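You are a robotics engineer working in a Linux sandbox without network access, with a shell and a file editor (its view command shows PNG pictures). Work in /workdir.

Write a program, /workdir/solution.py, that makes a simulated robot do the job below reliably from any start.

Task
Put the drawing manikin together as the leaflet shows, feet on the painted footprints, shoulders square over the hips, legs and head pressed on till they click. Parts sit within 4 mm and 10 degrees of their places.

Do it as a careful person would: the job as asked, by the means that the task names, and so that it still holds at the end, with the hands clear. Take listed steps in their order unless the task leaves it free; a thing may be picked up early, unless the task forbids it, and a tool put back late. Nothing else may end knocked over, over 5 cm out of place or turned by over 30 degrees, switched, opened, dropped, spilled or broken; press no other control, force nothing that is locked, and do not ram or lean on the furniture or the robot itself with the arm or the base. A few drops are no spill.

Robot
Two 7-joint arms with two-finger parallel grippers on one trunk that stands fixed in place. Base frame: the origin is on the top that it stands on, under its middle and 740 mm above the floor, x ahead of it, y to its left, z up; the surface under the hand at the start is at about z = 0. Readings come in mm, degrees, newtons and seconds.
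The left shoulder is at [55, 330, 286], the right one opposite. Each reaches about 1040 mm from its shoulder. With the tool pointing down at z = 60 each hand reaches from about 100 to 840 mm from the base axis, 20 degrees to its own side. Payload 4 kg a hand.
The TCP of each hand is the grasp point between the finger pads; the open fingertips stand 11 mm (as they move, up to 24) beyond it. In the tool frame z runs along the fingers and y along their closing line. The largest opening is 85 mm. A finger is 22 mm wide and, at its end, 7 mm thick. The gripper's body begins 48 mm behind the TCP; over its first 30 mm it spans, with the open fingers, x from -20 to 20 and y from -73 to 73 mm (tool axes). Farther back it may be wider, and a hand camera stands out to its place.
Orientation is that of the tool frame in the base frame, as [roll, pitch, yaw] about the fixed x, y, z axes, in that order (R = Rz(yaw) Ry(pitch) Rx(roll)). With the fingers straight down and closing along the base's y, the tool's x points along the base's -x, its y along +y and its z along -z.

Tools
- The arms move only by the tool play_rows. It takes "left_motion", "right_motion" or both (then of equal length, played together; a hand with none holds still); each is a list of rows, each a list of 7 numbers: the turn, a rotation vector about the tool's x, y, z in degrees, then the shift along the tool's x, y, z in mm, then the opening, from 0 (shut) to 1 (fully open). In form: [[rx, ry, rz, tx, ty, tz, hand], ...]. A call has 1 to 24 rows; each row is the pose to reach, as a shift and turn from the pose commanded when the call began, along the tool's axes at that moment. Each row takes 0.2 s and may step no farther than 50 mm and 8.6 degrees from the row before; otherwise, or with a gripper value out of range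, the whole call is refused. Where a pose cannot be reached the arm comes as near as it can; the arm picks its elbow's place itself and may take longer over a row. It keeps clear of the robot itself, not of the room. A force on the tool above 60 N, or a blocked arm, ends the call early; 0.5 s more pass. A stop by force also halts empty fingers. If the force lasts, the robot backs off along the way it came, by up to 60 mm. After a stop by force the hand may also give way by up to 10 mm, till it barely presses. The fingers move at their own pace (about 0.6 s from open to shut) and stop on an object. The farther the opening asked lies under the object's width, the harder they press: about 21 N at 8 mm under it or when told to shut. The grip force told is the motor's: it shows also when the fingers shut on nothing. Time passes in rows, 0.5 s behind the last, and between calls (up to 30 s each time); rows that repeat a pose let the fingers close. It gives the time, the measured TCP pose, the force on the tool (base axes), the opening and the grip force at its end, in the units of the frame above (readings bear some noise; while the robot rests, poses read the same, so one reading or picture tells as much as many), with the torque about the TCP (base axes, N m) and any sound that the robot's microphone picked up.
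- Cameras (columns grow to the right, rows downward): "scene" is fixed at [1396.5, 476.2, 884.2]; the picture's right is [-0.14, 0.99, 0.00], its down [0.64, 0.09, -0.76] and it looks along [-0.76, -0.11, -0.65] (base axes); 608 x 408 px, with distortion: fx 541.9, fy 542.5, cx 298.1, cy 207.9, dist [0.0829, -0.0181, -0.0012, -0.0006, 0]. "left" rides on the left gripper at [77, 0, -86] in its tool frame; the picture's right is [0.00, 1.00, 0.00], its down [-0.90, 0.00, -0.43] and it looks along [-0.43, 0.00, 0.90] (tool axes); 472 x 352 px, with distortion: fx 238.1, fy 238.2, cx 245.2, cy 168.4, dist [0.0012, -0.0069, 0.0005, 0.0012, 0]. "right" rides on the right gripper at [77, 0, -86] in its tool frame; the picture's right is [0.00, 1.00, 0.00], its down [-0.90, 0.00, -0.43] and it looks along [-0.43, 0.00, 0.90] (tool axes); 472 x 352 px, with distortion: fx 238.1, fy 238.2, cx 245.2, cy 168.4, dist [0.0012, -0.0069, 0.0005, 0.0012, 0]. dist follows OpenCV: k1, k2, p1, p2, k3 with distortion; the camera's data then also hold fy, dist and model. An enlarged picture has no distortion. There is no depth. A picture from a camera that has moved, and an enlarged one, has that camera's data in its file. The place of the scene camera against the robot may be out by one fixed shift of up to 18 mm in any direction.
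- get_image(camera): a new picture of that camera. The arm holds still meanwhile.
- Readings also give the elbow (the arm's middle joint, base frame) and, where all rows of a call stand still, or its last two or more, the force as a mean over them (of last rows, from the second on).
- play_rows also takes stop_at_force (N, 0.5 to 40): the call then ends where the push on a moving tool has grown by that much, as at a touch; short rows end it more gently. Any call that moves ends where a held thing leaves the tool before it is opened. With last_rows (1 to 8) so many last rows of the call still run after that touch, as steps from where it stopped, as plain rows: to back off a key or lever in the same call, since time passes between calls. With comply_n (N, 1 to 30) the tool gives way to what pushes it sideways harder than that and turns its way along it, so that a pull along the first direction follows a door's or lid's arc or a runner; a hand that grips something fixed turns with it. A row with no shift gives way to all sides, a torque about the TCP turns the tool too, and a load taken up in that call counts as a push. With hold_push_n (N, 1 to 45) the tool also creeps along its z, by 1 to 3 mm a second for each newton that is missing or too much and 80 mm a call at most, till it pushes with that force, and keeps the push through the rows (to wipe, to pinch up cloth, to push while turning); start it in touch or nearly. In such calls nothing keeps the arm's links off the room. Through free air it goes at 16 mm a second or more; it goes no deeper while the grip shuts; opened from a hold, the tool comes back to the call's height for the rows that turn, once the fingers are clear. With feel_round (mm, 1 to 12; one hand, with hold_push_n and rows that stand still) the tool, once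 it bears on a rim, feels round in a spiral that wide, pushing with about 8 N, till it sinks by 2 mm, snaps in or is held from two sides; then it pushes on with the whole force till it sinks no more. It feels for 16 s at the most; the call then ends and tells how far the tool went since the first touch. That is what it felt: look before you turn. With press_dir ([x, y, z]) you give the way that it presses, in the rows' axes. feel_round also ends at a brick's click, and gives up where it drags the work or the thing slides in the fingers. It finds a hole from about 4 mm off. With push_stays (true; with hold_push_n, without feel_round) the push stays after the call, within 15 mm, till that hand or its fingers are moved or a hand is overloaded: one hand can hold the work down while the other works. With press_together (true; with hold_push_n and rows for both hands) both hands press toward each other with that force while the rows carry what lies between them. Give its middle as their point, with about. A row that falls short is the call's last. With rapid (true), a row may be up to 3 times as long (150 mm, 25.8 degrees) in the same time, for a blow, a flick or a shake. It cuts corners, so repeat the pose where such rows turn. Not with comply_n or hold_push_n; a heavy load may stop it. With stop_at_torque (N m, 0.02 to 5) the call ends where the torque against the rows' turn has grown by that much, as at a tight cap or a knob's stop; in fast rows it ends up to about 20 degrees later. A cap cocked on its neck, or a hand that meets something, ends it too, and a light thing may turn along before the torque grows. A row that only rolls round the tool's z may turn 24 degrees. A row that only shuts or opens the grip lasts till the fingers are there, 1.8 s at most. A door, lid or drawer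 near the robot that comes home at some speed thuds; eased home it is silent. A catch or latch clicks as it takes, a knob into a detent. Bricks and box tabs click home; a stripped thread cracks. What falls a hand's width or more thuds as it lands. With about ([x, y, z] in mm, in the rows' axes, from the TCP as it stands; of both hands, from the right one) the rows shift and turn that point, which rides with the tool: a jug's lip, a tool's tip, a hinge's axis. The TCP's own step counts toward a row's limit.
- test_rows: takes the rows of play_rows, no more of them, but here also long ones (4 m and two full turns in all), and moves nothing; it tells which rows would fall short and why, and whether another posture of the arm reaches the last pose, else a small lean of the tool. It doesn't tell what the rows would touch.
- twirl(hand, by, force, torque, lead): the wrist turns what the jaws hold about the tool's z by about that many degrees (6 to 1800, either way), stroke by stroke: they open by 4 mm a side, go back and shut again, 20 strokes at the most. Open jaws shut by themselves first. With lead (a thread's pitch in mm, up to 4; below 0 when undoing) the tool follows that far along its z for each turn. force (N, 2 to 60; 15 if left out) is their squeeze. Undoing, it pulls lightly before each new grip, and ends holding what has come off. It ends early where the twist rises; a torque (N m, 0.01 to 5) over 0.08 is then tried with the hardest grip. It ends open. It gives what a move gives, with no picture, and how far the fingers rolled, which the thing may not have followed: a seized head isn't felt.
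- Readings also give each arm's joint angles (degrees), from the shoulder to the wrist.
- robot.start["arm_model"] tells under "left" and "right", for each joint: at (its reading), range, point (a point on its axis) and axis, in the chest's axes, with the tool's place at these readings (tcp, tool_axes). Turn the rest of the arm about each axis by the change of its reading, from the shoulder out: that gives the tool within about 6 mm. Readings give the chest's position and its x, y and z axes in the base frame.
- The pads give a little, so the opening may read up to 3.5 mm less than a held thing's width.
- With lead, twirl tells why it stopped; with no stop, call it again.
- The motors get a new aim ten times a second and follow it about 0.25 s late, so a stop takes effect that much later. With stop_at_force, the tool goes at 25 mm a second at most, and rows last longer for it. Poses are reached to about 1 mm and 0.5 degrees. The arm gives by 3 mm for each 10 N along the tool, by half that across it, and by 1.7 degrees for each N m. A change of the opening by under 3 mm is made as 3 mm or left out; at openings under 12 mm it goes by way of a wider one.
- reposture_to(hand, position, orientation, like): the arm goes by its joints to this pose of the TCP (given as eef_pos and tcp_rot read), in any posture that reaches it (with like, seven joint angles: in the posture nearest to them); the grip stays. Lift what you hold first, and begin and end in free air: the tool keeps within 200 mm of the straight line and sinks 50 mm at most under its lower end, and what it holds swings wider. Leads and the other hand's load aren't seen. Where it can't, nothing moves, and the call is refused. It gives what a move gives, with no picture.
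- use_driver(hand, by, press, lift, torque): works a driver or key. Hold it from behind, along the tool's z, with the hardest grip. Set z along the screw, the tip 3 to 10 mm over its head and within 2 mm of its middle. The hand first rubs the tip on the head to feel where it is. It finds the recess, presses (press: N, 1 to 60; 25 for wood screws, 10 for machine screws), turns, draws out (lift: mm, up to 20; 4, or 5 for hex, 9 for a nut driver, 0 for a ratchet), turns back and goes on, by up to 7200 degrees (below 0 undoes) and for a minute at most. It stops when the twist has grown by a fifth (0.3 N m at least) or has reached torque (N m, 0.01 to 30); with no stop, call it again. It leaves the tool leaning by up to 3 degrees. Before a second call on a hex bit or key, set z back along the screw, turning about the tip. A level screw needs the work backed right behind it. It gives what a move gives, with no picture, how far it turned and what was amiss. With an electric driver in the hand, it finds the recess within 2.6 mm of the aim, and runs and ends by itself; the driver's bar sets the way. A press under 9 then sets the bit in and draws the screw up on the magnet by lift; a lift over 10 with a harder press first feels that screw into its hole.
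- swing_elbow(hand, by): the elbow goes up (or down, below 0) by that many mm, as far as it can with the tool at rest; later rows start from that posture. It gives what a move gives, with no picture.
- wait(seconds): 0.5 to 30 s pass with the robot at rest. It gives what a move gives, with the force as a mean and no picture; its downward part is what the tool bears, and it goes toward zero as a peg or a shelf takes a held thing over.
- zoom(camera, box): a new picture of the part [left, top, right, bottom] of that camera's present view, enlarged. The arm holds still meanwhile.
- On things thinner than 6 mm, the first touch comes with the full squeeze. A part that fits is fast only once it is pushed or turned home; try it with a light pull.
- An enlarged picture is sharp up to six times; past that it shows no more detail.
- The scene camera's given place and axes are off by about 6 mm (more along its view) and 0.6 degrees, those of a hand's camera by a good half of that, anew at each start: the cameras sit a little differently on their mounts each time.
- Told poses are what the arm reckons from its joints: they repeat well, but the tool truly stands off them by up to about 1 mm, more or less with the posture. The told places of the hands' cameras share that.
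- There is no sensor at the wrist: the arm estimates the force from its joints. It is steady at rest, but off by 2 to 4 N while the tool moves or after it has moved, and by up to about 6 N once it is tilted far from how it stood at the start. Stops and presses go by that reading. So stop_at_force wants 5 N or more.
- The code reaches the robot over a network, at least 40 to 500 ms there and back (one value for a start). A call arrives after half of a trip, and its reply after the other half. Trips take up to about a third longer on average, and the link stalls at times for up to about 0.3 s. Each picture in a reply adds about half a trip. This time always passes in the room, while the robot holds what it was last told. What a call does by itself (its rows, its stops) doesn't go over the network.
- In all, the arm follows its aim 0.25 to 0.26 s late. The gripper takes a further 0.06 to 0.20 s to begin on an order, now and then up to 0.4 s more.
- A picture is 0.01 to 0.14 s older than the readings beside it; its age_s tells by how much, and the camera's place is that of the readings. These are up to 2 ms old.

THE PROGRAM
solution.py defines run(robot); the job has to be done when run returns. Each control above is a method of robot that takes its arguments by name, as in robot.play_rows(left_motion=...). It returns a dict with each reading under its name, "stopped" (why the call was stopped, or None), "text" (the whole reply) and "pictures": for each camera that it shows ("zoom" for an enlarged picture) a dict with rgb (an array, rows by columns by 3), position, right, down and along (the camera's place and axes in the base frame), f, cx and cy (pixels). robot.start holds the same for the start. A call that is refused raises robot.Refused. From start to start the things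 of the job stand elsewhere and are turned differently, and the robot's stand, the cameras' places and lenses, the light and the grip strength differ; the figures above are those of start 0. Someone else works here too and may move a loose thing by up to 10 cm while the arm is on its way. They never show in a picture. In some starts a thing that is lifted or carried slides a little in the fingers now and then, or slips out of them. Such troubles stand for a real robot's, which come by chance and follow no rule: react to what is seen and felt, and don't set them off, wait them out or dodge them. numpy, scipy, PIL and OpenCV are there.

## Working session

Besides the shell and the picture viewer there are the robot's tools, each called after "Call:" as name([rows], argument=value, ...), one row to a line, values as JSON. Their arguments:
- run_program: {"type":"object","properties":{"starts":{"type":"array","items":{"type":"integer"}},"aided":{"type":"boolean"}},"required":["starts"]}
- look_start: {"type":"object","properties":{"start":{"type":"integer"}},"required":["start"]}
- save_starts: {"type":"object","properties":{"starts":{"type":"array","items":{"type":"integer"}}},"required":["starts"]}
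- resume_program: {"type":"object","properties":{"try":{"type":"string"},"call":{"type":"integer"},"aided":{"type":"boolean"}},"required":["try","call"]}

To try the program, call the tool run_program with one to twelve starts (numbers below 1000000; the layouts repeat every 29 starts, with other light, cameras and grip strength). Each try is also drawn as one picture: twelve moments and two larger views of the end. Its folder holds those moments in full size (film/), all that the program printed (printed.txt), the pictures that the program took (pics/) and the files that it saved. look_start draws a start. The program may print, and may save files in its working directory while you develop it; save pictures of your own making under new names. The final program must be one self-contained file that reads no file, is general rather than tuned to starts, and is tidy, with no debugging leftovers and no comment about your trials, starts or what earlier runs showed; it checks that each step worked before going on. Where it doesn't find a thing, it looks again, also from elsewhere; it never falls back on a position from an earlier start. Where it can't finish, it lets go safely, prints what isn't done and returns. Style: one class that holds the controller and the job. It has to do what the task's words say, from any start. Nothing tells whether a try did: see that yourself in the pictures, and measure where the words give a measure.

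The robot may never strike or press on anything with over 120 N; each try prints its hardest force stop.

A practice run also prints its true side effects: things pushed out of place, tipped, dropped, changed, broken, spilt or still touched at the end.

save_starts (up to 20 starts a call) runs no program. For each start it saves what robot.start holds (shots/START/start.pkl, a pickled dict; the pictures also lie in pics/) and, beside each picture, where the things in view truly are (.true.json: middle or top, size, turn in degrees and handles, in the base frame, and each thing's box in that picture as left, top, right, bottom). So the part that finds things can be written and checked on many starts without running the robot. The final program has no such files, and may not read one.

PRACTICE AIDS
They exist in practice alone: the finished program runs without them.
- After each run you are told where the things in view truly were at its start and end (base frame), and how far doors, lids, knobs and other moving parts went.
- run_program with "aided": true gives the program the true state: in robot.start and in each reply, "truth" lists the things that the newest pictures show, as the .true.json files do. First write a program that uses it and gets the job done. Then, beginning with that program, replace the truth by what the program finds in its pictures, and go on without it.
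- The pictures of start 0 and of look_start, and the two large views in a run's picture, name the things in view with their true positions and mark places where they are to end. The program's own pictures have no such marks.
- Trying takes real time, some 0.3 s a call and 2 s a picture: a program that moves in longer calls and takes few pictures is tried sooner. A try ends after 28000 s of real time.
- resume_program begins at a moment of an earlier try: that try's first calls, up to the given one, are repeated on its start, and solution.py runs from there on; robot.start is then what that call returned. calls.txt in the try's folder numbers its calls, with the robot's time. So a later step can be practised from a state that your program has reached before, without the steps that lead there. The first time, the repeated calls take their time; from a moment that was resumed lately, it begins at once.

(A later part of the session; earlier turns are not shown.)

```bash
cd /workdir; ls runs | tail -12; ls runs/025_start184 runs/025_start184/film; cut -c1-210 runs/025_start184/detail.txt | sed -n 40,175p
```

```text
023_start145
024_start2
025_start175
025_start176
025_start182
025_start184
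025_start185
025_start186
026_start182
027_start182
028_start182
900_fake8
runs/025_start184:
calls.txt
detail.txt
film
film.png
log.pkl
pics
printed.txt
solution.py

runs/025_start184/film:
00_0s.png
01_47s.png
02_107s.png
03_159s.png
04_234s.png
05_342s.png
06_537s.png
07_766s.png
08_964s.png
09_1131s.png
10_1401s.png
11_1576s.png
       identify 45 [-185.   32.   20.] ['ball'] -> ('ball', array([-185. ,   30. ,   19.6]), [0.0, 0.0, 1.0], 1.89) 0.1
       identify 46 [-474.  -22.   11.] ['leg'] -> ('leg', array([-473.2,  -24.9,   10.3]), [1.0, -0.03, 0.03], 1.69) 6.9
       identify 47 [-434.   14.   67.] ['leg'] -> ('leg', array([-461.8,   16.2,   10.3]), [-1.0, 0.0, 0.03], 1.78) 4.6
===== grip leg 2 None 0.1
===== grip leg 2 None 0.1
===== grip leg 72 ('cost', 369, 'width', 17.5, 'at', array([21.1, -0.7, 42.4]), 'z', array([-1. ,  0. ,  0.3]), 'y', array([-0., -1., -0.]), 'tilt', 17) 1.2
 118.8 play r 2  [ 585.8 -307.5  302. ] q [-148  -47 -102   65  -46   99 -149] F [-0.1  0.  -0.4] w 31.6 0.0 
 121.0 repo r 0  [ 482.4 -174.3  350.9] q [-118  -35  -99   76  -35   95 -124] F [ 1.2 -0.1  0.9] w 31.6 0.1 
 123.6 repo r 0  [ 356.4 -112.2  366.3] q [-88 -28 -89  86 -28  94 -94] F [-0.4  1.9  1.6] w 31.6 0.1 
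 125.9 repo r 0  [238.9 -95.4 364.7] q [-56 -30 -67  97 -27  95 -69] F [2.  2.  2.1] w 31.6 0.1 
 128.4 repo r 0  [ 183.7 -143.3  371.4] q [-22 -28 -45 106 -18  91 -43] F [-0.6  0.   2.8] w 31.6 0.0 
 130.8 repo r 0  [ 157.8 -195.5  354.3] q [ 11 -27 -22 114  -9  87 -15] F [1.6 0.7 2.2] w 31.6 0.1 
 133.1 repo r 0  [ 151.6 -236.7  315.4] q [ 43 -26  -1 123   0  83  12] F [0.  2.4 2.1] w 31.6 0.1 
 135.6 repo r 0  [ 234.5 -309.7  326.2] q [ 69 -28  34 118  15  86  38] F [-0.4  0.7  1.9] w 31.6 0.0 
 137.9 repo r 0  [ 328.4 -363.3  387.7] q [ 95 -34  57  99  28 100  66] F [-1.6 -0.6  2.1] w 31.6 0.1 
 140.7 repo r 0  [ 509.6 -449.3  408.5] q [118 -38  92  68  36 100 104] F [-1.7 -0.6  0.9] w 31.6 0.1 
 143.6 repo r 0  [ 621.  -588.1  439.6] q [140 -40 126  38  45  99 143] F [-1.9 -0.4  2.2] w 31.6 0.0 
 146.1 play r 9  [ 717.6 -623.2  185.4] q [141 -58 132  51  52  72 134] F [-1.1 -0.2  3.5] w 31.6 0.0 
       identify 49 [-473.  -25.   10.] ['leg'] -> ('leg', array([-473.3,  -27.7,   11.2]), [1.0, -0.05, 0.04], 1.8) 3.7
       fit confirm 50 ['leg'] [-0.5  0.3  0.7] [-0.2  0.6  0.1] 0.85
===== grip leg 2 None 0.1
===== grip leg 72 ('cost', 253, 'width', 17.5, 'at', array([17.7, -0.7, 43.3]), 'z', array([-1. ,  0. ,  0.3]), 'y', array([-0., -1., -0.]), 'tilt', 17) 0.5
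 152.8 play r 4  [ 771.7 -611.8   95.1] q [147 -70 133  41  56  69 133] F [-0.6  0.   2.5] w 31.6 0.1 
       fit confirm 51 ['leg'] [-0.7  0.3  0.7] [-1.2  1.5 -0. ] 0.77
 159.2 play r 14 {'stop_at_force': 9} [ 785.7 -626.3   29.5] q [150 -77 136  32  57  67 136] F [-1.   1.4  3.4] w 31.6 0.1 
 160.5 play r 1  [ 785.7 -626.7   29.9] q [150 -77 136  32  57  67 136] F [-1.1  1.2  3.2] w 17.2 32.9 
 162.2 play r 5  [ 785.3 -626.7   65.8] q [150 -75 135  31  56  71 138] F [-1.5  0.2  0.1] w 17.2 33.1 
 166.8 play r 17  [ 590.4 -324.5   64.4] q [160 -48 138 101  65  50  74] F [ 0.5 -2.2  3. ] w 17.2 33.1 
 169.9 play r 10 {'stop_at_force': 6} [ 589.9 -326.1   38.6] q [161 -51 140 102  69  48  71] F [-0.7 -0.9  3.3] w 17.2 33.0 ["stopped in row 10 (right hand): the force on the tool changed by as much as was aske
 171.0 play r 1  [ 590.  -326.    38.5] q [161 -51 140 102  68  48  72] F [-0.2 -1.2  2.6] w 25.0 0.1 
 173.3 play r 4  [ 578.9 -313.    91. ] q [160 -45 135 102  62  53  76] F [-0.6 -0.1  1.9] w 25.0 0.0 
===== grip leg 2 None 0.1
===== grip leg 2 ('cost', 249, 'width', 22.7, 'at', array([ 15.5,  -0.6, 114.2]), 'z', array([-1. ,  0. , -0.3]), 'y', array([0., 1., 0.]), 'tilt', 13) 2.2
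 179.2 play r 14  [ 602.  -369.6  185.9] q [154 -40 142  80  28  67  32] F [-2.   1.6  2.3] w 25.0 0.1 
 183.3 play r 13  [ 626.9 -432.8  186.8] q [151 -53 146  53  18  89 -44] F [0.3 0.4 2.2] w 25.0 0.1 
 184.6 play r 2  [ 627.  -432.6  186.8] q [151 -53 146  53  18  89 -44] F [0.3 0.5 2.2] w 36.7 0.1 
       identify 53 [-119. -100.   21.] ['leg'] -> ('leg', array([-119. ,  -98.2,   22.4]), [0.01, -1.0, 0.04], 1.7) 4.1
       fit confirm 54 ['leg'] [ 0.1 -0.2  0.6] [-0.1  0.1  0. ] 0.78
===== grip leg 2 ('cost', 245, 'width', 22.7, 'at', array([  5.1, -18.2, 115.1]), 'z', array([-0.3,  0.9, -0.3]), 'y', array([1. , 0.3, 0. ]), 'tilt', 20) 3.8
 194.3 play r 3  [ 631.4 -404.5  106.2] q [136 -60 125  73  29  66 -50] F [-1.   1.4  1.8] w 36.7 0.0 
       fit confirm 55 ['leg'] [-0.4  0.2  0.7] [1.  0.9 0.3] 0.68
 199.6 play r 14 {'stop_at_force': 9} [ 634.3 -380.7   41.9] q [138 -66 127  76  32  59 -52] F [ 0.  -2.   3.4] w 36.7 0.2 
 200.8 play r 1  [ 634.5 -380.7   42. ] q [138 -66 127  75  32  60 -52] F [-0.3 -1.7  3. ] w 22.6 32.3 
 202.5 play r 5  [ 634.1 -380.8   76.5] q [138 -64 125  74  30  63 -52] F [-0.3  0.8  0. ] w 22.6 32.6 
 209.6 play r 7  [ 633.4 -381.8  276.3] q [139 -51 119  57  23  88 -52] F [ 1.1 -0.4 -0.7] w 22.6 32.3 
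 211.8 repo r 0  [ 482.8 -373.5  340.3] q [113 -41  91  84  24  86 -59] F [ 2.9 -0.1  1.9] w 22.6 32.9 
 214.0 repo r 0  [ 322.7 -373.1  314. ] q [ 84 -28  63 111  24  83 -64] F [0.6 1.2 2.2] w 22.6 32.9 
 216.2 repo r 0  [ 241.5 -263.3  341.4] q [ 74 -26  33 115  12  84 -67] F [ 1.1 -1.7  2. ] w 22.6 32.9 
 218.5 repo r 0  [ 125.1 -210.3  333.3] q [ 64 -25   2 119   0  86 -70] F [ 0.6 -0.5  2. ] w 22.6 32.9 
 220.9 repo r 0  [ 259.2 -143.3  349.1] q [ 39 -24  -4 122   0  56 -79] F [-1.3 -0.6  2.2] w 22.6 33.0 
 223.7 repo r 0  [ 274.1 -299.2  333.9] q [ -3 -27  -8 122  -3  67 -83] F [0.2 0.  2.6] w 22.6 33.2 
 226.3 repo r 0  [ 204.  -393.4  324.7] q [-42 -29 -10 123  -4  77 -89] F [ 1.  -0.1  1.2] w 22.6 32.9 
 229.0 repo r 0  [ 127.3 -407.8  320.8] q [-82 -31 -12 123  -6  88 -94] F [ 1.1 -0.9  1.2] w 22.6 33.0 
 231.9 repo r 0  [ 279.6 -329.4  362.8] q [-98 -33 -55 103 -20  98 -99] F [-2.  -0.2  0.4] w 22.6 32.3 
 234.0 repo r 0  [ 319.5 -308.9  346.8] q [-108  -51  -82   91   -7  102 -104] F [-0.7  0.7  1.5] w 22.6 32.7 
 235.9 repo r 0  [ 384.9 -289.9  276. ] q [-118  -70 -106   79    4  104 -106] F [-0.5  2.6  1.6] w 22.6 32.5 
 237.1 play r 2  [ 383.5 -289.7  276.1] q [-118  -70 -106   79    4  105 -106] F [0.5 1.9 0.8] w 22.6 33.1 
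       fit measure_hold 56 ['leg'] [-0.2  0.3  0.1] [-0.   0.3 -0. ] 0.61
       fit measure_hold 56 ['leg'] [-0.1  0.3  0. ] [-0.   0.3 -0.1] 0.61
       fit measure_hold 56 ['leg'] [-0.5  0.4  0.8] [-0.1 -0.2  0. ] 0.61
       fit measure_seat 57 ['plinth'] [-0.7 -0.6 -0. ] [-0.   0.   0.2] 0.52
 242.2 play r 4  [ 425.  -312.4  183.8] q [-124  -79 -110   75   -3  100 -110] F [-1.5  2.3  1.5] w 22.6 32.3 
       fit measure_hold 58 ['leg'] [0.1 0.1 0. ] [-0.   0.1  0.1] 0.67
       fit measure_hold 58 ['leg'] [0.2 0.1 0.1] [-0.   0.5  0. ] 0.7
       fit measure_hold 58 ['leg'] [-0.1  0.1  0.5] [-0.1 -0.   0.1] 0.67
       fit measure_seat 59 ['plinth'] [ 0.6 -0.2  0. ] [ 0.   0.  -0.3] 0.44
       fit measure_seat 59 ['plinth'] [ 0.6  0.1 -0. ] [ 0.  0. -0.] 0.56
 248.2 play r 7 {'stop_at_force': 8} [ 432.3 -321.   162. ] q [-126  -81 -111   74   -4   99 -111] F [-0.4  3.3  3.3] w 22.6 32.9 
 250.0 play r 9 {'stop_at_force': 7} [ 431.9 -320.5  157.3] q [-126  -82 -111   73   -5   99 -111] F [0.4 1.5 3.1] w 22.2 33.4 ["stopped in row 6 (right hand): the force on the tool changed by as much as was as
 267.3 play r 2 {'hold_push_n': 11, 'feel_round': 4} [ 430.  -323.8  152.9] q [-126  -84 -109   73   -7   99 -110] F [-0.6  2.4  8.5] w 22.2 32.3 ['the right tool went since the first touch: [-2.0, -3.5, -4.2]'
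 269.1 play r 5 {'hold_push_n': 22} [ 428.8 -322.4  150.4] q [-126  -84 -109   73   -7  100 -110] F [-3.3  3.8 20.1] w 22.2 32.8 
 270.8 play r 5 {'hold_push_n': 26} [ 428.8 -322.4  147.4] q [-126  -85 -109   73   -7  100 -110] F [-4.9  4.2 23.4] w 22.2 33.3 
 272.5 play r 5 {'hold_push_n': 32} [ 429.1 -322.4  136.1] q [-126  -86 -109   72   -8   99 -111] F [-5.1  4.7 20.9] w 21.1 33.1 
 274.5 play r 1  [ 429.2 -322.3  135.1] q [-126  -86 -109   72   -8   99 -111] F [-1.2  0.2  2.6] w 28.9 0.1 
 276.1 play r 4  [ 456.8 -277.3  142.5] q [-128  -86 -109   60   -9  109 -112] F [-0.1  1.6  1.3] w 28.9 0.1 
       fit measure_seat 60 ['plinth'] [-0.8  1.4 -0.2] [-0.1 -0.   1.3] 0.77
       fit inspect 60 ['leg'] [ 0.  -0.  -0.4] [ 0.7 -0.4  0. ] 0.12
       fit inspect 60 ['leg'] [-0.  -0.   0.1] [ 0.4 -0.1  0.5] 0.11
 280.5 play r 9  [ 401.5 -274.3  164.9] q [-118  -46 -104  105  -29   71  -97] F [-0.1  1.8  1.8] w 28.9 0.0 
 282.0 play r 2  [ 401.6 -274.3  164.7] q [-118  -46 -104  105  -29   71  -97] F [-0.2  1.8  1.8] w 85.0 0.0 
       fit measure_seat 61 ['plinth'] [ 1.5 -0.  -0.2] [-0.  -0.  -1.3] 0.91
       fit inspect 61 ['leg'] [ 0.  -0.1 -0.5] [ 0.  -0.   0.7] 0.12
       fit inspect 61 ['leg'] [ 0.  -0.  -2.3] [ 0.2 -0.4  2.3] 0.11
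 284.7 play r 3  [ 437.7 -356.2  165.9] q [-132  -46 -106  102  -28   68  -88] F [-1.1  0.6  1.4] w 85.0 0.1 
       fit measure_seat 62 ['plinth'] [-0.7 -0.5  0.2] [-0.1 -0.   0.1] 0.91
       fit inspect 62 ['leg'] [0.1 0.  0.2] [-0.5  0.1 -0.2] 0.17
       fit inspect 62 ['leg'] [-0.  -0.   0.3] [-0.4  0.3 -0.1] 0.14
 287.8 play r 4  [ 463.3 -318.4  170.4] q [-137  -38 -111  105  -39   66  -80] F [-1.7  0.3  2.6] w 85.0 0.0 
       fit measure_seat 63 ['plinth'] [ 0.7  0.1 -0. ] [-0. -0.  0.] 0.9
       fit inspect 63 ['leg'] [ 0. -0.  0.] [ 0.3 -0.2  0.2] 0.16
       fit inspect 63 ['leg'] [-0.1 -0.  -0.7] [ 0.5 -0.5  0.2] 0.15
 291.0 play r 5  [ 437.  -364.3  302.6] q [-134  -25 -101   94  -25   81  -85] F [0.1 1.2 0.7] w 85.0 0.1 
       identify 65 [147. 110.  16.] ['neck'] -> ('neck', array([149. , 107.9,  16.1]), [0.0, 0.0, 1.0], 1.99) 0.1
       identify 66 [-312. -123.   39.] ['hips'] -> ('hips', array([-311.4, -121.4,   26.8]), [-0.0, -0.0, 1.0], 1.82) 0.1
       identify 67 [ 114. -194.   17.] ['chest'] -> ('chest', array([ 107.9, -183.3,   16.6]), [0.05, -0.99, 0.12], 1.9) 5.7
       identify 68 [-185.   30.   20.] ['ball'] -> ('ball', array([-184.6,   30.6,   19.8]), [0.0, 0.0, 1.0], 1.86) 0.1
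       identify 69 [ 71. -74.  20.] [] -> None 3.8
 302.7 play r 7  [ 275.8 -200.2  302.9] q [ -70  -32  -60  112  -27   86 -104] F [ 0.8 -1.1  1.5] w 85.0 0.1 
       identify 71 [ 322. -161.   20.] ['head'] -> ('head', array([ 322.8, -161.1,   19.6]), [0.0, 0.0, 1.0], 1.79) 0.2
       identify 72 [149. 108.  16.] ['neck'] -> ('neck', array([149.9, 109.8,  16.1]), [0.0, 0.0, 1.0], 1.79) 0.2
       identify 73 [-15. -75.  20.] [] -> None 7.0
 313.9 play r 11  [ 645.9 -448.2  305.5] q [-171  -57 -112   30  -36  110  -93] F [-1.8  0.8  2.5] w 85.0 0.1 
       identify 75 [-311. -121.   39.] ['hips'] -> ('hips', array([-311.1, -122.2,   27. ]), [-0.0, -0.0, 1.0], 1.94) 0.2
       identify 76 [-185.   31.   20.] ['ball'] -> ('ball', array([-184.8,   29.5,   19.8]), [0.0, 0.0, 1.0], 1.93) 0.3
       identify 77 [128. -24.  20.] [] -> None 8.9
 324.4 play r 9  [ 445.2 -187.   303.8] q [-113  -33  -98   89  -33   87 -104] F [-1.7 -0.9  2.5] w 85.0 0.0 
       identify 79 [ 114. -194.   18.] ['chest'] -> ('chest', array([ 109.4, -182.4,   15.9]), [0.03, -0.99, 0.12], 1.89) 4.3
       identify 80 [ 323. -161.   20.] ['head'] -> ('head', array([ 324.2, -161.9,   19.8]), [0.0, 0.0, 1.0], 1.78) 0.1
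       identify 81 [ 34. -39.  20.] [] -> ('ball', array([ 35.3, -39.9,  23.7]), [0.37, -0.9, 0.24], 1.15) 4.1
 334.9 play r 7  [ 614.9 -359.7  301.8] q [-159  -46 -114   57  -42   98  -90] F [-1.   1.3  1.2] w 85.0 0.0 
       identify 83 [-311. -122.   39.] ['hips'] -> ('hips', array([-309.2, -121.1,   26.9]), [-0.0, -0.0, 1.0], 1.93) 0.1
       identify 84 [-185.   30.   20.] ['ball'] -> ('ball', array([-182.9,   30.4,   19.8]), [0.0, 0.0, 1.0], 1.87) 0.1
       identify 85 [ 116. -193.   17.] ['chest'] -> ('chest', array([ 110. , -183.6,   16.3]), [0.04, -0.99, 0.1], 1.77) 3.9
       identify 86 [ 35. -40.  24.] ['ball'] -> None 0.9
       identify 87 [114. -22.  20.] [] -> None 7.0
 350.6 play r 9  [ 275.6 -354.8  302.6] q [-88 -25 -51 116 -20  81 -76] F [-0.7  1.1  0.9] w 85.0 0.1 
       identify 89 [150. 110.  16.] ['neck'] -> ('neck', array([148.8, 109.1,  16.1]), [0.0, 0.0, 1.0], 1.91) 0.1
       identify 90 [ 324. -162.   20.] ['head'] -> ('head', array([ 322.3, -163. ,   19.6]), [0.0, 0.0, 1.0], 1.75) 0.1
       identify 91 [-183.   30.   20.] ['ball'] -> ('ball', array([-184.2,   32.2,   19.8]), [0.0, 0.0, 1.0], 1.75) 0.1
       identify 92 [ 116. -194.   18.] ['chest'] -> ('chest', array([ 107.1, -182.4,   16.2]), [0.03, -0.99, 0.11], 1.75) 3.3
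       identify 93 [ 35. -40.  24.] ['ball'] -> ('leg', array([ 25.2, -34.6,  47.8]), [0.0, 0.96, -0.26], 1.29) 7.5
 365.1 play r 6  [ 421.8 -506.6  302.5] q [-158  -32  -98   90  -32   86  -88] F [-2.1  2.   2.3] w 85.0 0.1 
       identify 95 [-309. -121.   39.] ['hips'] -> ('hips', array([-313. , -122. ,   27.2]), [-0.0, -0.0, 1.0], 1.83) 0.4
       identify 96 [149. 109.  16.] ['neck'] -> ('neck', array([147.6, 107.2,  16.1]), [0.0, 0.0, 1.0], 1.92) 0.1
       identify 97 [-184.   32.   20.] ['ball'] -> ('ball', array([-186.3,   29.8,   20.3]), [0.0, 0.0, 1.0], 1.8) 0.1
       identify 98 [  97. -122.   20.] [] -> None 3.7
 374.7 play r 11  [ 259.1 -102.6  266.6] q [-64 -29 -64 122 -45  77 -75] F [-0.9 -0.4  2.5] w 85.0 0.0 
       identify 100 [ 322. -163.   20.] ['head'] -> ('head', array([ 324.2, -158.5,   19.3]), [0.0, 0.0, 1.0], 1.79) 0.6
       identify 101 [ 113. -193.   18.] ['chest'] -> ('chest', array([ 109.2, -178.5,   15.2]), [-0.1, -0.98, 0.18], 1.62) 12.8
 388.4 play r 17  [ 692.9 -455.   270. ] q [-159  -59  -89   64  -67   86 -164] F [-0.8  0.2  2.6] w 85.0 0.0 
       identify 103 [-313. -122.   40.] ['hips'] -> ('hips', array([-312.1, -123.4,   27.2]), [-0.0, -0.0, 1.0], 1.8) 0.1
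       identify 104 [-828. -104.   20.] [] -> None 3.0
       identify 105 [-831. -194.   20.] [] -> None 3.0
 404.1 repo r 0  [ 415.5 -587.6  339.3] q [-162  -53  -68   86  -49   96 -119] F [1.5 0.9 3.2] w 85.0 0.1 
 407.2 repo r 0  [ 207.1 -503.7  343.3] q [-163  -46  -45  109  -32  105  -76] F [-0.1 -1.   2.4] w 85.0 0.0 
 410.4 repo r 0  [ -44.7 -359.4  316.9] q [-159  -29    2  124    1   85  -31] F [ 1.  -1.1  3.2] w 85.0 0.0 
```

```bash
cd /workdir; cat src/15_shapes.py | sed -n 1,168p; cat dev/look.py
```

```text
# ---------------------------------------------------------------- shapes

AROUND = np.radians(np.arange(5.625, 360, 11.25))
CIRCLE = np.column_stack([np.cos(AROUND), np.sin(AROUND)])
SQUARISH = 2.73


def oval(z, a, b=None, power=2.0, at=(0, 0)):
    """A level circle, or a squarish oval with half axes a and b."""
    flat = np.sign(CIRCLE) * np.abs(CIRCLE) ** (2 / power) * (a, b or a) * 1.003 + at
    return np.column_stack([flat, np.full(len(flat), z)])


def rectangle(z, a, b, corner=0.0, at=(0, 0)):
    """A level rectangle with half sides a and b and rounded corners."""
    flat = np.sign(CIRCLE) * (a - corner, b - corner) + CIRCLE * corner + at
    flat = flat if corner else flat[::8]
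    return np.column_stack([flat, np.full(len(flat), z)])


def solid(tone, *rings):
    """A convex piece spanned by rings of points. Its tone is a key of EDGE_SIGNS."""
    points = np.vstack(rings)
    hull = ConvexHull(points)
    return SimpleNamespace(tone=tone, points=points[hull.vertices], planes=np.unique(hull.equations.round(4), axis=0),
                           volume=hull.volume)


def turned(tone, *profile, at=(0, 0)):
    """A convex piece turned about z, from pairs of height and radius."""
    return solid(tone, *(oval(z, radius, at=at) for z, radius in profile))


def peg(base, top, at=(0, 0)):
    return turned("steel", (base, 3), (top - 1, 3), (top, 2), at=at)


def mark(tone, ring, lift=0.05):
    """A line on a level face; lift leads from it up, or down, to the open air."""
    return SimpleNamespace(tone=tone, points=ring, lift=np.array([0, 0, lift]))


def form(pieces, marks=()):
    """A body made of convex pieces, with the marks that show on its faces."""
    centre = np.average([p.points.mean(0) for p in pieces], 0, [p.volume for p in pieces])
    return SimpleNamespace(pieces=pieces, marks=list(marks), points=np.vstack([p.points for p in pieces]), centre=centre)


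def joined(things):
    """One body, in the base frame, of several things as they stand."""
    pieces, marks = [], []
    for thing in things:
        back = inverse(thing.place)
        pieces += [changed(p, points=apply(thing.place, p.points), planes=p.planes @ back)
                   for p in SHAPES[thing.kind].pieces]
        marks += [changed(m, points=apply(thing.place, m.points), lift=thing.place[:3, :3] @ m.lift)
                  for m in SHAPES[thing.kind].marks]
    return form(pieces, marks)


def body_blocks(body, place):
    """Obstacles that cover a body."""
    blocks = []
    for piece in body.pieces:
        low, high = piece.points.min(0), piece.points.max(0)
        half, middle = (high - low) / 2, (high + low) / 2
        cut = half[0] + half[1] - np.abs(piece.points - middle)[:, :2].sum(1).max()
        blocks.append(block(place @ pose(middle), half, min(cut / 0.586, *half[:2])))
    return blocks


def body_spheres(body, place):
    """Spheres (x, y, z, radius) that fill a body."""
    spheres = []
    for piece in body.pieces:
        low, high = piece.points.min(0), piece.points.max(0)
        radius = max((high - low).min() / 2, 2.0)
        spans = np.maximum(high - low - 2 * radius, 0)
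        steps = [m + np.linspace(-s, s, int(np.ceil(s / radius - 0.1)) + 1) / 2 for m, s in zip((low + high) / 2, spans)]
        spheres += [(*centre, radius) for centre in apply(place, np.stack(np.meshgrid(*steps), -1).reshape(-1, 3))]
    return np.array(spheres)


def finger_pads(opening):
    """The pads and the fingers behind them, in the tool frame."""
    tip, pieces = fingertip(opening), []
    face = np.vstack([rectangle(0, 11, 19, 5.4, (0, tip - 19))[:16], [(-11, tip - 38, 0), (11, tip - 38, 0)]])
    for side in (-1, 1):
        inner = side * (opening / 2 + 0.3)
        pieces.append(solid("black", *(face[:, [0, 2, 1]] + (0, inner + side * y, 0) for y in (0, 6.8))))
        pieces.append(solid("black", *(rectangle(tip - z, 6.4, half, at=(0, inner + side * (6.8 + half)))
                                       for z, half in ((6, 2.6), (11, 3.6), (38, 3.6)))))
    return form(pieces)


def finger_links(opening):
    """Pieces that cover the palm and the links between it and the fingers."""
    tip, pieces = fingertip(opening), [solid("black", rectangle(-50, 21, 30), rectangle(-62, 26, 36))]
    for side in (-1, 1):
        inner = side * opening / 2
        pieces.append(solid("black", rectangle(tip - 38, 13.5, 5, at=(0, inner + side * 12)),
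                            rectangle(tip - 54, 19.5, 8, at=(0, inner + side * 12)),
                            rectangle(-62, 19.5, 9, at=(0, side * 18))))
        pieces.append(solid("black", rectangle(tip - 43, 13.5, 8, at=(0, inner + side * 15)),
                            rectangle(-64, 13.5, 10, at=(0, side * 63))))
    return form(pieces)


def lofted(*profile):
    """A piece of light wood with a squarish oval section, from triples of height and half axes."""
    return solid("light", *(oval(z, a, b, SQUARISH) for z, a, b in profile))


def mirrored(height, *profile):
    return profile + tuple((height - z, radius) for z, radius in profile)


def bore(height):
    """The marks of a countersunk hole through a part."""
    return [mark("hole", oval(1.3, 3.3), -1.4), mark("hole", oval(height - 1.3, 3.3), 1.4)]


LEAFLET_LEAN = turn("x", -26)
PLINTH_ON_BOARD, RACK_ON_BOARD = shift(0, 30, 10), shift(250, 80, 10)
TABLE = rectangle(0, 885, 390, at=(0, 130))

# Each shape's origin is where it is seated; z is up and a standing figure faces -y.
SHAPES = {
    "plinth": form(
        [turned("dark", (0, 62), (16, 62), (20, 57.8)), peg(20, 32, (-14, 0)), peg(20, 32, (14, 0))],
        [mark("white", rectangle(20, 10.8, 20.25, 6, (x, -12))) for x in (-14, 14)]),
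    "rack": form([solid("dark", rectangle(0, 27.1, 13, 0.9), rectangle(125, 27.1, 13, 0.9))]),
    "board": form([solid("grey", rectangle(0, 380, 150), rectangle(10, 380, 150))]),
    "leaflet": form([solid("white", *(apply(LEAFLET_LEAN, rectangle(z, 210, 2, at=(0, 2))) for z in (0, 297)))]),
    "stud": form([turned("dark", (0, 3.2), (9, 3.2))]),
    "leg": form([
        solid("light", *(rectangle(z, 8.45 - d, 20 - d, 5.8 - d, (0, -11))
                         for z, d in ((0, 1), (1, 0), (6.8, 0), (8.3, 1.4)))),
        turned("dark", (8.3, 6.7), (12.7, 7.35), (17.9, 6)),
        turned("light", (17.9, 6.2), (40.2, 7.95), (53, 8.7), (64.1, 7.45)),
        turned("dark", (64.1, 6), (66.5, 7.8), (71.2, 7.8), (73.8, 5.8)),
        turned("light", (73.8, 7.95), (96, 10.35), (112.2, 11.35), (120.5, 10.4)),
        turned("dark", (120.5, 10.3), (125.2, 8.8), (128.3, 7.45)), peg(128.3, 139)],
        [mark("crease", oval(128.3, 7.45))]),
    "hips": form([lofted((0, 24.85, 14.8), (4, 26.95, 16), (16, 25.95, 15.2), (28.1, 21.85, 12.95), (30.1, 19.3, 11.5)),
                  peg(30.1, 62)], [mark("crease", oval(30.1, 19.3, 11.5, SQUARISH))]),
    "ball": form([turned("dark", *mirrored(20, (0, 9.5), (3.4, 12.1), (6.7, 13.4), (9.8, 13.75)))],
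                 bore(20) + [mark("crease", oval(20, 9.5)), mark("crease", oval(0, 9.5), -0.05)]),
    "chest": form([lofted((0, 15.4, 10.2), (3, 19.95, 11.9), (22.3, 26, 15.65), (36.3, 28.3, 16.9), (48, 28.3, 16.7),
                          (51, 26.4, 15.7)), peg(51, 73.3)],
                  [mark("hole", rectangle(49.55, 1.65, 4.15, at=(x, 0)), 1.55) for x in (-19.1, 19.1)]
                  + [mark("crease", oval(51, 26.4, 15.7, SQUARISH))]),
    "arm": form([
        turned("dark", (6.1, 4), (2.55, 8), (-2, 9.35), (-4.1, 9.4), (-7.4, 9), (-11.5, 7.5), at=(20.5, 0)),
        turned("light", (-11.5, 7.6), (-25.9, 8), (-48.4, 6), at=(20.5, 0)),
        turned("dark", (-48.4, 4.3), (-50.2, 6.1), (-54.8, 6.1), (-56.5, 4.3), at=(20.5, 0)),
        turned("light", (-56.5, 6.05), (-66.4, 6.6), (-89.5, 4.2), at=(20.5, 0)),
        solid("light", *(oval(z, a, b, at=(20.5, 0)) for z, a, b in
                         ((-89.5, 2.5, 3.35), (-97.6, 4, 6.7), (-106.8, 3.6, 6), (-112.7, 1.8, 3)))),
        solid("steel", *(rectangle(z, 9.5, 3.7, at=(8.25, 0)) for z in (0, 3.3))),
        solid("steel", *(rectangle(z, 1.25, 3.7) for z in (-10, 0)))]),
    "neck": form([turned("dark", *mirrored(12, (0, 6.5), (1, 7.5)))], bore(12)),
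    "head": form([turned("light", (0, 6.8), (4, 9.6), (11, 12.3), (19.5, 13.5), (23.5, 13.3), (28.5, 12.1),
                         (33.7, 8.9), (36.4, 4))],
                 [mark("crease", oval(28.5, 12.1)), mark("crease", oval(33.7, 8.9)), mark("hole", oval(1.3, 3.3), -1.4)]),
}
"""draw logged things on logged pictures: look.py run:idx[:kinds] ..."""
from d2 import *
ims=[];C={}
for a in sys.argv[1:]:
    r,i,*k=a.split(':');r=glob.glob(f'/workdir/runs/{r}')[0];L=C.get(r) or C.setdefault(r,pickle.load(open(r+'/log.pkl','rb')));p=L[int(i)]
    sel=[n for n,t in enumerate(p['things']) if k and t[0] in k[0].split(',') and (len(k)<2 or t[2]==k[1])]
    v=lview(p,sel);items=[(joined([SimpleNamespace(kind=p['things'][n][0],place=p['things'][n][1]) for n in sel]),np.eye(4))] if sel else []
    ims.append(draw(v,items,tag=a+(' %.2f'%agreement([v],*items[0]) if sel else '')))
sheet(ims,3)
```

```bash
cd /workdir/dev; python3 look.py '025*184:55:leg:loose' '025*184:56:leg:held' '025*184:58:leg:held' '025*184:59:plinth' '025*184:60:leg:figure' '025*184:61:leg:figure' '025*184:62' '025*184:63' '025*184:64'
```

```text
(no output)
```

View /tmp/a.png

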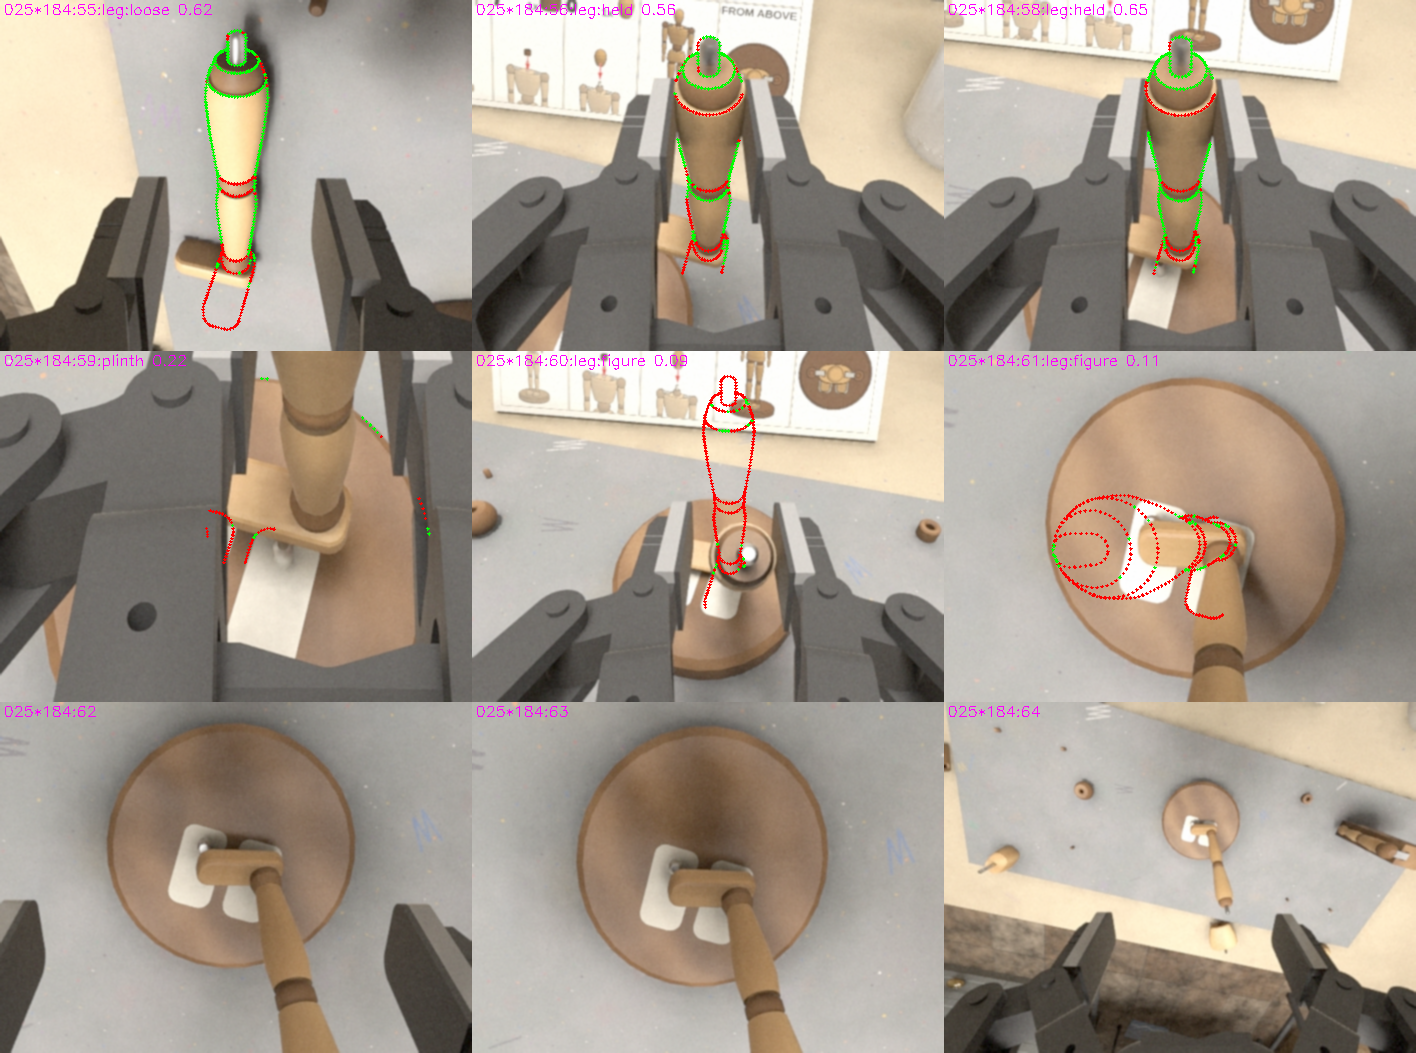

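```bash
cd /workdir/dev; python3 look.py '025*184:46' '025*184:49' '025*184:50:leg:loose' '025*184:51:leg:loose' '025*184:52' '025*184:53' '025*184:54:leg:loose' '025*184:47' '025*184:55'; cat /workdir/src/20_vision.py
```

```text
# ---------------------------------------------------------------- pictures

# How warmth and brightness tend to drop across the outline of each tone.
EDGE_SIGNS = {"light": (1, 0), "dark": (1, -0.5), "steel": (-0.5, 0), "black": (0, -1), "white": (-1, 1),
              "grey": (-1, 0), "hole": (0, -1), "crease": (0, 0)}


def tints(colours):
    """Log ratios of red to green and of green to blue."""
    return -np.diff(np.log(colours + 4), axis=-1)


def read_view(picture, camera):
    """A picture with its camera's pose; hiders and load will list what stands in the way."""
    image = cv2.GaussianBlur(picture["rgb"].astype(np.float32), (0, 0), 0.8)
    return SimpleNamespace(image=image, camera=camera, f=picture["f"], centre=np.array([picture["cx"], picture["cy"]]),
                           size=np.array(image.shape[1::-1]), hiders=[], load=[])


def shrunk(view, factor):
    image = cv2.resize(view.image, None, fx=factor, fy=factor, interpolation=cv2.INTER_AREA)
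    return changed(view, image=image, f=view.f * factor, centre=(view.centre + 0.5) * factor - 0.5,
                   size=np.array(image.shape[1::-1]))


def project(view, points):
    """Pixels and depths of points."""
    local = (points - view.camera[:3, 3]) @ view.camera[:3, :3]
    depth = np.maximum(local[..., 2], 1.0)
    return local[..., :2] / depth[..., None] * view.f + view.centre, depth


def on_level(view, pixels, height):
    """The points at a height that show at some pixels."""
    rays = (pixels - view.centre) / view.f @ view.camera[:3, :2].T + view.camera[:3, 2]
    return view.camera[:3, 3] + rays * (height - view.camera[2, 3]) / np.minimum(rays[..., 2:], -0.05)


def in_frame(view, pixels, border=0.0):
    return ((pixels >= border) & (pixels <= view.size - 1 - border)).all(-1)


def sample(image, pixels):
    """Values of an image at a two-dimensional array of pixels."""
    return cv2.remap(image, pixels.astype(np.float32), None, cv2.INTER_LINEAR, borderMode=cv2.BORDER_REPLICATE)


def hidden(view, points, body, place, grow):
    """Which points a body, grown by so much, hides from the camera."""
    back = inverse(place)
    eye, points = apply(back, view.camera[:3, 3]), apply(back, points)
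    result, rays = np.zeros(len(points), bool), unit(points - eye)
    for piece in body.pieces:
        middle = piece.points.mean(0)
        reach = np.linalg.norm(piece.points - middle, axis=1).max() + abs(grow)
        open_ones = np.flatnonzero(~result & (np.linalg.norm(np.cross(rays, middle - eye), axis=1) < reach))
        slope = (points[open_ones] - eye) @ piece.planes[:, :3].T
        slope[np.abs(slope) < 1e-9] = 1e-9
        crossing = (grow - piece.planes[:, 3] - piece.planes[:, :3] @ eye) / slope
        enters = np.where(slope < 0, crossing, 0.0).max(1)
        result[open_ones] = enters < np.where(slope > 0, crossing, 1.0).min(1)
    return result


def in_sight(view, points):
    """Which points are in the picture and behind nothing else that is known."""
    pixels, depth = project(view, points)
    seen = in_frame(view, pixels, 3) & (depth > 20)
    for body, place, grow in view.hiders:
        seen[seen] = ~hidden(view, points[seen], body, place, grow)
    return seen


def outline(view, body, place, spacing=1.0):
    """Points on the edges that a body shows, with their pixels, outward normals and piece or mark."""
    found, lifts = [], [np.zeros(3)] * len(body.pieces) + [place[:3, :3] @ m.lift for m in body.marks]
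    for owner, item in enumerate(body.pieces + body.marks):
        loop = apply(place, item.points)
        pixels, depth = project(view, loop)
        order = cv2.convexHull(pixels.astype(np.float32), returnPoints=False)[:, 0]
        loop, pixels, depth = (a[np.r_[order, order[0]]] for a in (loop, pixels, depth))
        sides = np.diff(pixels, axis=0)
        run = np.r_[0, np.cumsum(np.linalg.norm(sides, axis=1) + 1e-6)]
        step = max(3.0, spacing * view.f / depth.mean(), run[-1] / 250)
        stops = np.arange(step / 2, run[-1], step)
        side = np.searchsorted(run, stops) - 1
        share = (stops - run[side]) / np.diff(run)[side]
        share = share * depth[side] / (share * depth[side] + (1 - share) * depth[side + 1])
        points = loop[side] + share[:, None] * (loop[side + 1] - loop[side])
        normals, plain = unit(sides[side])[:, ::-1] * (1, -1), np.ones(len(side), bool)
        if lifts[owner].any():
            sunk = project(view, points + lifts[owner])[0] - project(view, points)[0]
            plain = (sunk * normals).sum(1) > -1.2 * view.f / depth.mean()
            plain &= unit(view.camera[:3, 3] - loop[0]) @ unit(lifts[owner]) > 0.3
        found.append(np.column_stack([points, normals, np.full(len(side), owner)])[plain])
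    found = np.vstack(found)
    found = found[in_sight(view, found[:, :3])]
    found = found[~hidden(view, found[:, :3] + np.array(lifts)[found[:, 5].astype(int)], body, place, -0.15)]
    pixels, depth = project(view, found[:, :3])
    owners, signs = found[:, 5].astype(int), np.array([EDGE_SIGNS[item.tone] for item in body.pieces + body.marks])
    return SimpleNamespace(points=found[:, :3], pixels=pixels, normals=found[:, 3:5], owners=owners,
                           signs=signs[owners], scale=view.f / depth)


def find_edges(view, line, reach):
    """For outline points, how many mm outward the best edge within reach lies, and how far to trust it."""
    span = max(2.5, reach * np.median(line.scale))
    step = max(0.5, span / 14)
    offsets = np.arange(-np.ceil(span / step) - 2, np.ceil(span / step) + 3) * step
    across = line.pixels[:, None] + offsets[:, None] * line.normals[:, None]
    sideways = line.normals[:, None, ::-1] * (1.5, -1.5)
    colours = sum(sample(view.image, across + s * sideways) for s in (-1, 0, 1)) / 3
    drop = colours[:, :-4] - colours[:, 4:] if step < 0.8 else colours[:, 1:-3] - colours[:, 3:-1]
    drop /= 25 + colours.mean((1, 2), keepdims=True)
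    tint = tints(colours + 8)
    fading = tint[:, :-4] - tint[:, 4:]
    contrast = np.hypot(np.abs(drop).mean(2), 1.5 * np.linalg.norm(fading, axis=2))
    expected = line.signs[:, :1] * (fading @ (1, 0.5)) / 0.06 + line.signs[:, 1:] * drop.mean(2) / 0.15
    fitting = (1 + np.clip(expected, -0.85, 2))[:, 1:-1]
    offsets, inner = offsets[3:-3], contrast[:, 1:-1]
    peaks = (inner >= contrast[:, :-2]) & (inner >= contrast[:, 2:])
    merit = peaks * np.sqrt(inner) * fitting * np.exp(-0.5 * (offsets / span) ** 2)
    best, rows = merit.argmax(1), np.arange(len(merit))
    before, top, after = (contrast[rows, best + i] for i in range(3))
    fine = np.clip(0.5 * (after - before) / np.maximum(2 * top - before - after, 1e-6), -0.5, 0.5)
    misses = (offsets[best] + fine * step) / line.scale
    trust = peaks.any(1) * np.clip(top / 0.12 - 0.25, 0, 1) * np.minimum(fitting[rows, best] / 2, 1)
    return misses, trust * in_sight(view, line.points + misses[:, None] * line.normals @ view.camera[:3, :2].T)


def edge_equations(view, body, place, reach):
    """Weighted outline points: how each one's edge moves as the point does, and how far it has to."""
    line = outline(view, body, place, max(1.0, reach / 2))
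    if len(line.points) < 3:
        return np.empty((0, 3)), np.empty((0, 3)), np.empty(0)
    misses, trust = find_edges(view, line, reach)
    slant = ((line.pixels - view.centre) * line.normals).sum(1) / view.f
    pulls = np.column_stack([line.normals, -slant]) @ view.camera[:3, :3].T
    blur = np.hypot(0.12, 0.5 / line.scale)
    weights = np.sqrt(trust) / (1 + (misses / np.maximum(blur, reach / 3)) ** 2) / (3 * blur)
    return line.points, pulls * weights[:, None], misses * weights


def fit(views, body, pivot, doubt, widest=4.0, start=None):
    """The motion that lays a body's outline on the edges in the pictures, sought at first so many mm round it.

    doubt tells how far (mm, degrees) the body may be out along and about the axes of the pose pivot."""
    stiffness = 1 / (np.array(doubt, float) * ((1,) * 3 + (np.pi / 180,) * 3)) ** 2
    pivot = squared(pivot)
    moved = np.eye(4) if start is None else inverse(pivot) @ start @ pivot
    for reach in [*np.geomspace(widest, 0.5, int(3 * np.log(widest / 0.5)) + 2), 0.5]:
        place = pivot @ moved @ inverse(pivot)
        numbers = np.r_[moved[:3, 3], Rotation.from_matrix(moved[:3, :3]).as_rotvec()]
        points, pulls, misses = map(np.concatenate, zip(*(edge_equations(v, body, place, reach) for v in views)))
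        pulls = pulls @ pivot[:3, :3]
        rows = np.hstack([pulls, np.cross(apply(inverse(pivot), points) - moved[:3, 3], pulls)])
        step = np.linalg.solve(rows.T @ rows + np.diag(stiffness), rows.T @ misses - stiffness * numbers)
        moved = pose(moved[:3, 3] + step[:3], Rotation.from_rotvec(step[3:]).as_matrix() @ moved[:3, :3])
    return squared(pivot @ moved @ inverse(pivot))


def agreement(views, body, place):
    """The least share of a body's outline that lies on edges, over the views that show enough of it."""
    shares = []
    for view in views:
        line = outline(view, body, place)
        each = np.maximum(1.0, 3 / line.scale)
        if each.sum() > 17:
            misses, trust = find_edges(view, line, 1.2)
            shares.append(each @ ((trust > 0.15) & (np.abs(misses) < np.hypot(0.45, 0.9 / line.scale))) / each.sum())
    return min(shares, default=0.0)


def best_fit(views, body, pivot, doubt, reach, enough):
    """As fit, but tried anew from all round the result till the agreement, which it also tells, is enough."""
    nudges = 1.5 * np.vstack([np.diag(doubt), -np.diag(doubt)])
    nudges = pivot @ motions(nudges[np.abs(nudges).max(1) > 3.5]) @ inverse(pivot)
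    best, starts = (np.eye(4), -1.0), [np.eye(4)]
    while best[1] < enough and starts:
        fits = [fit(views, body, pivot, doubt, reach, start) for start in starts]
        moved, share = max(((m, agreement(views, body, m)) for m in fits), key=lambda pair: pair[1])
        if share < best[1] + 0.04:
            break
        best, starts = (moved, share), [moved @ nudge for nudge in nudges]
    return best
```

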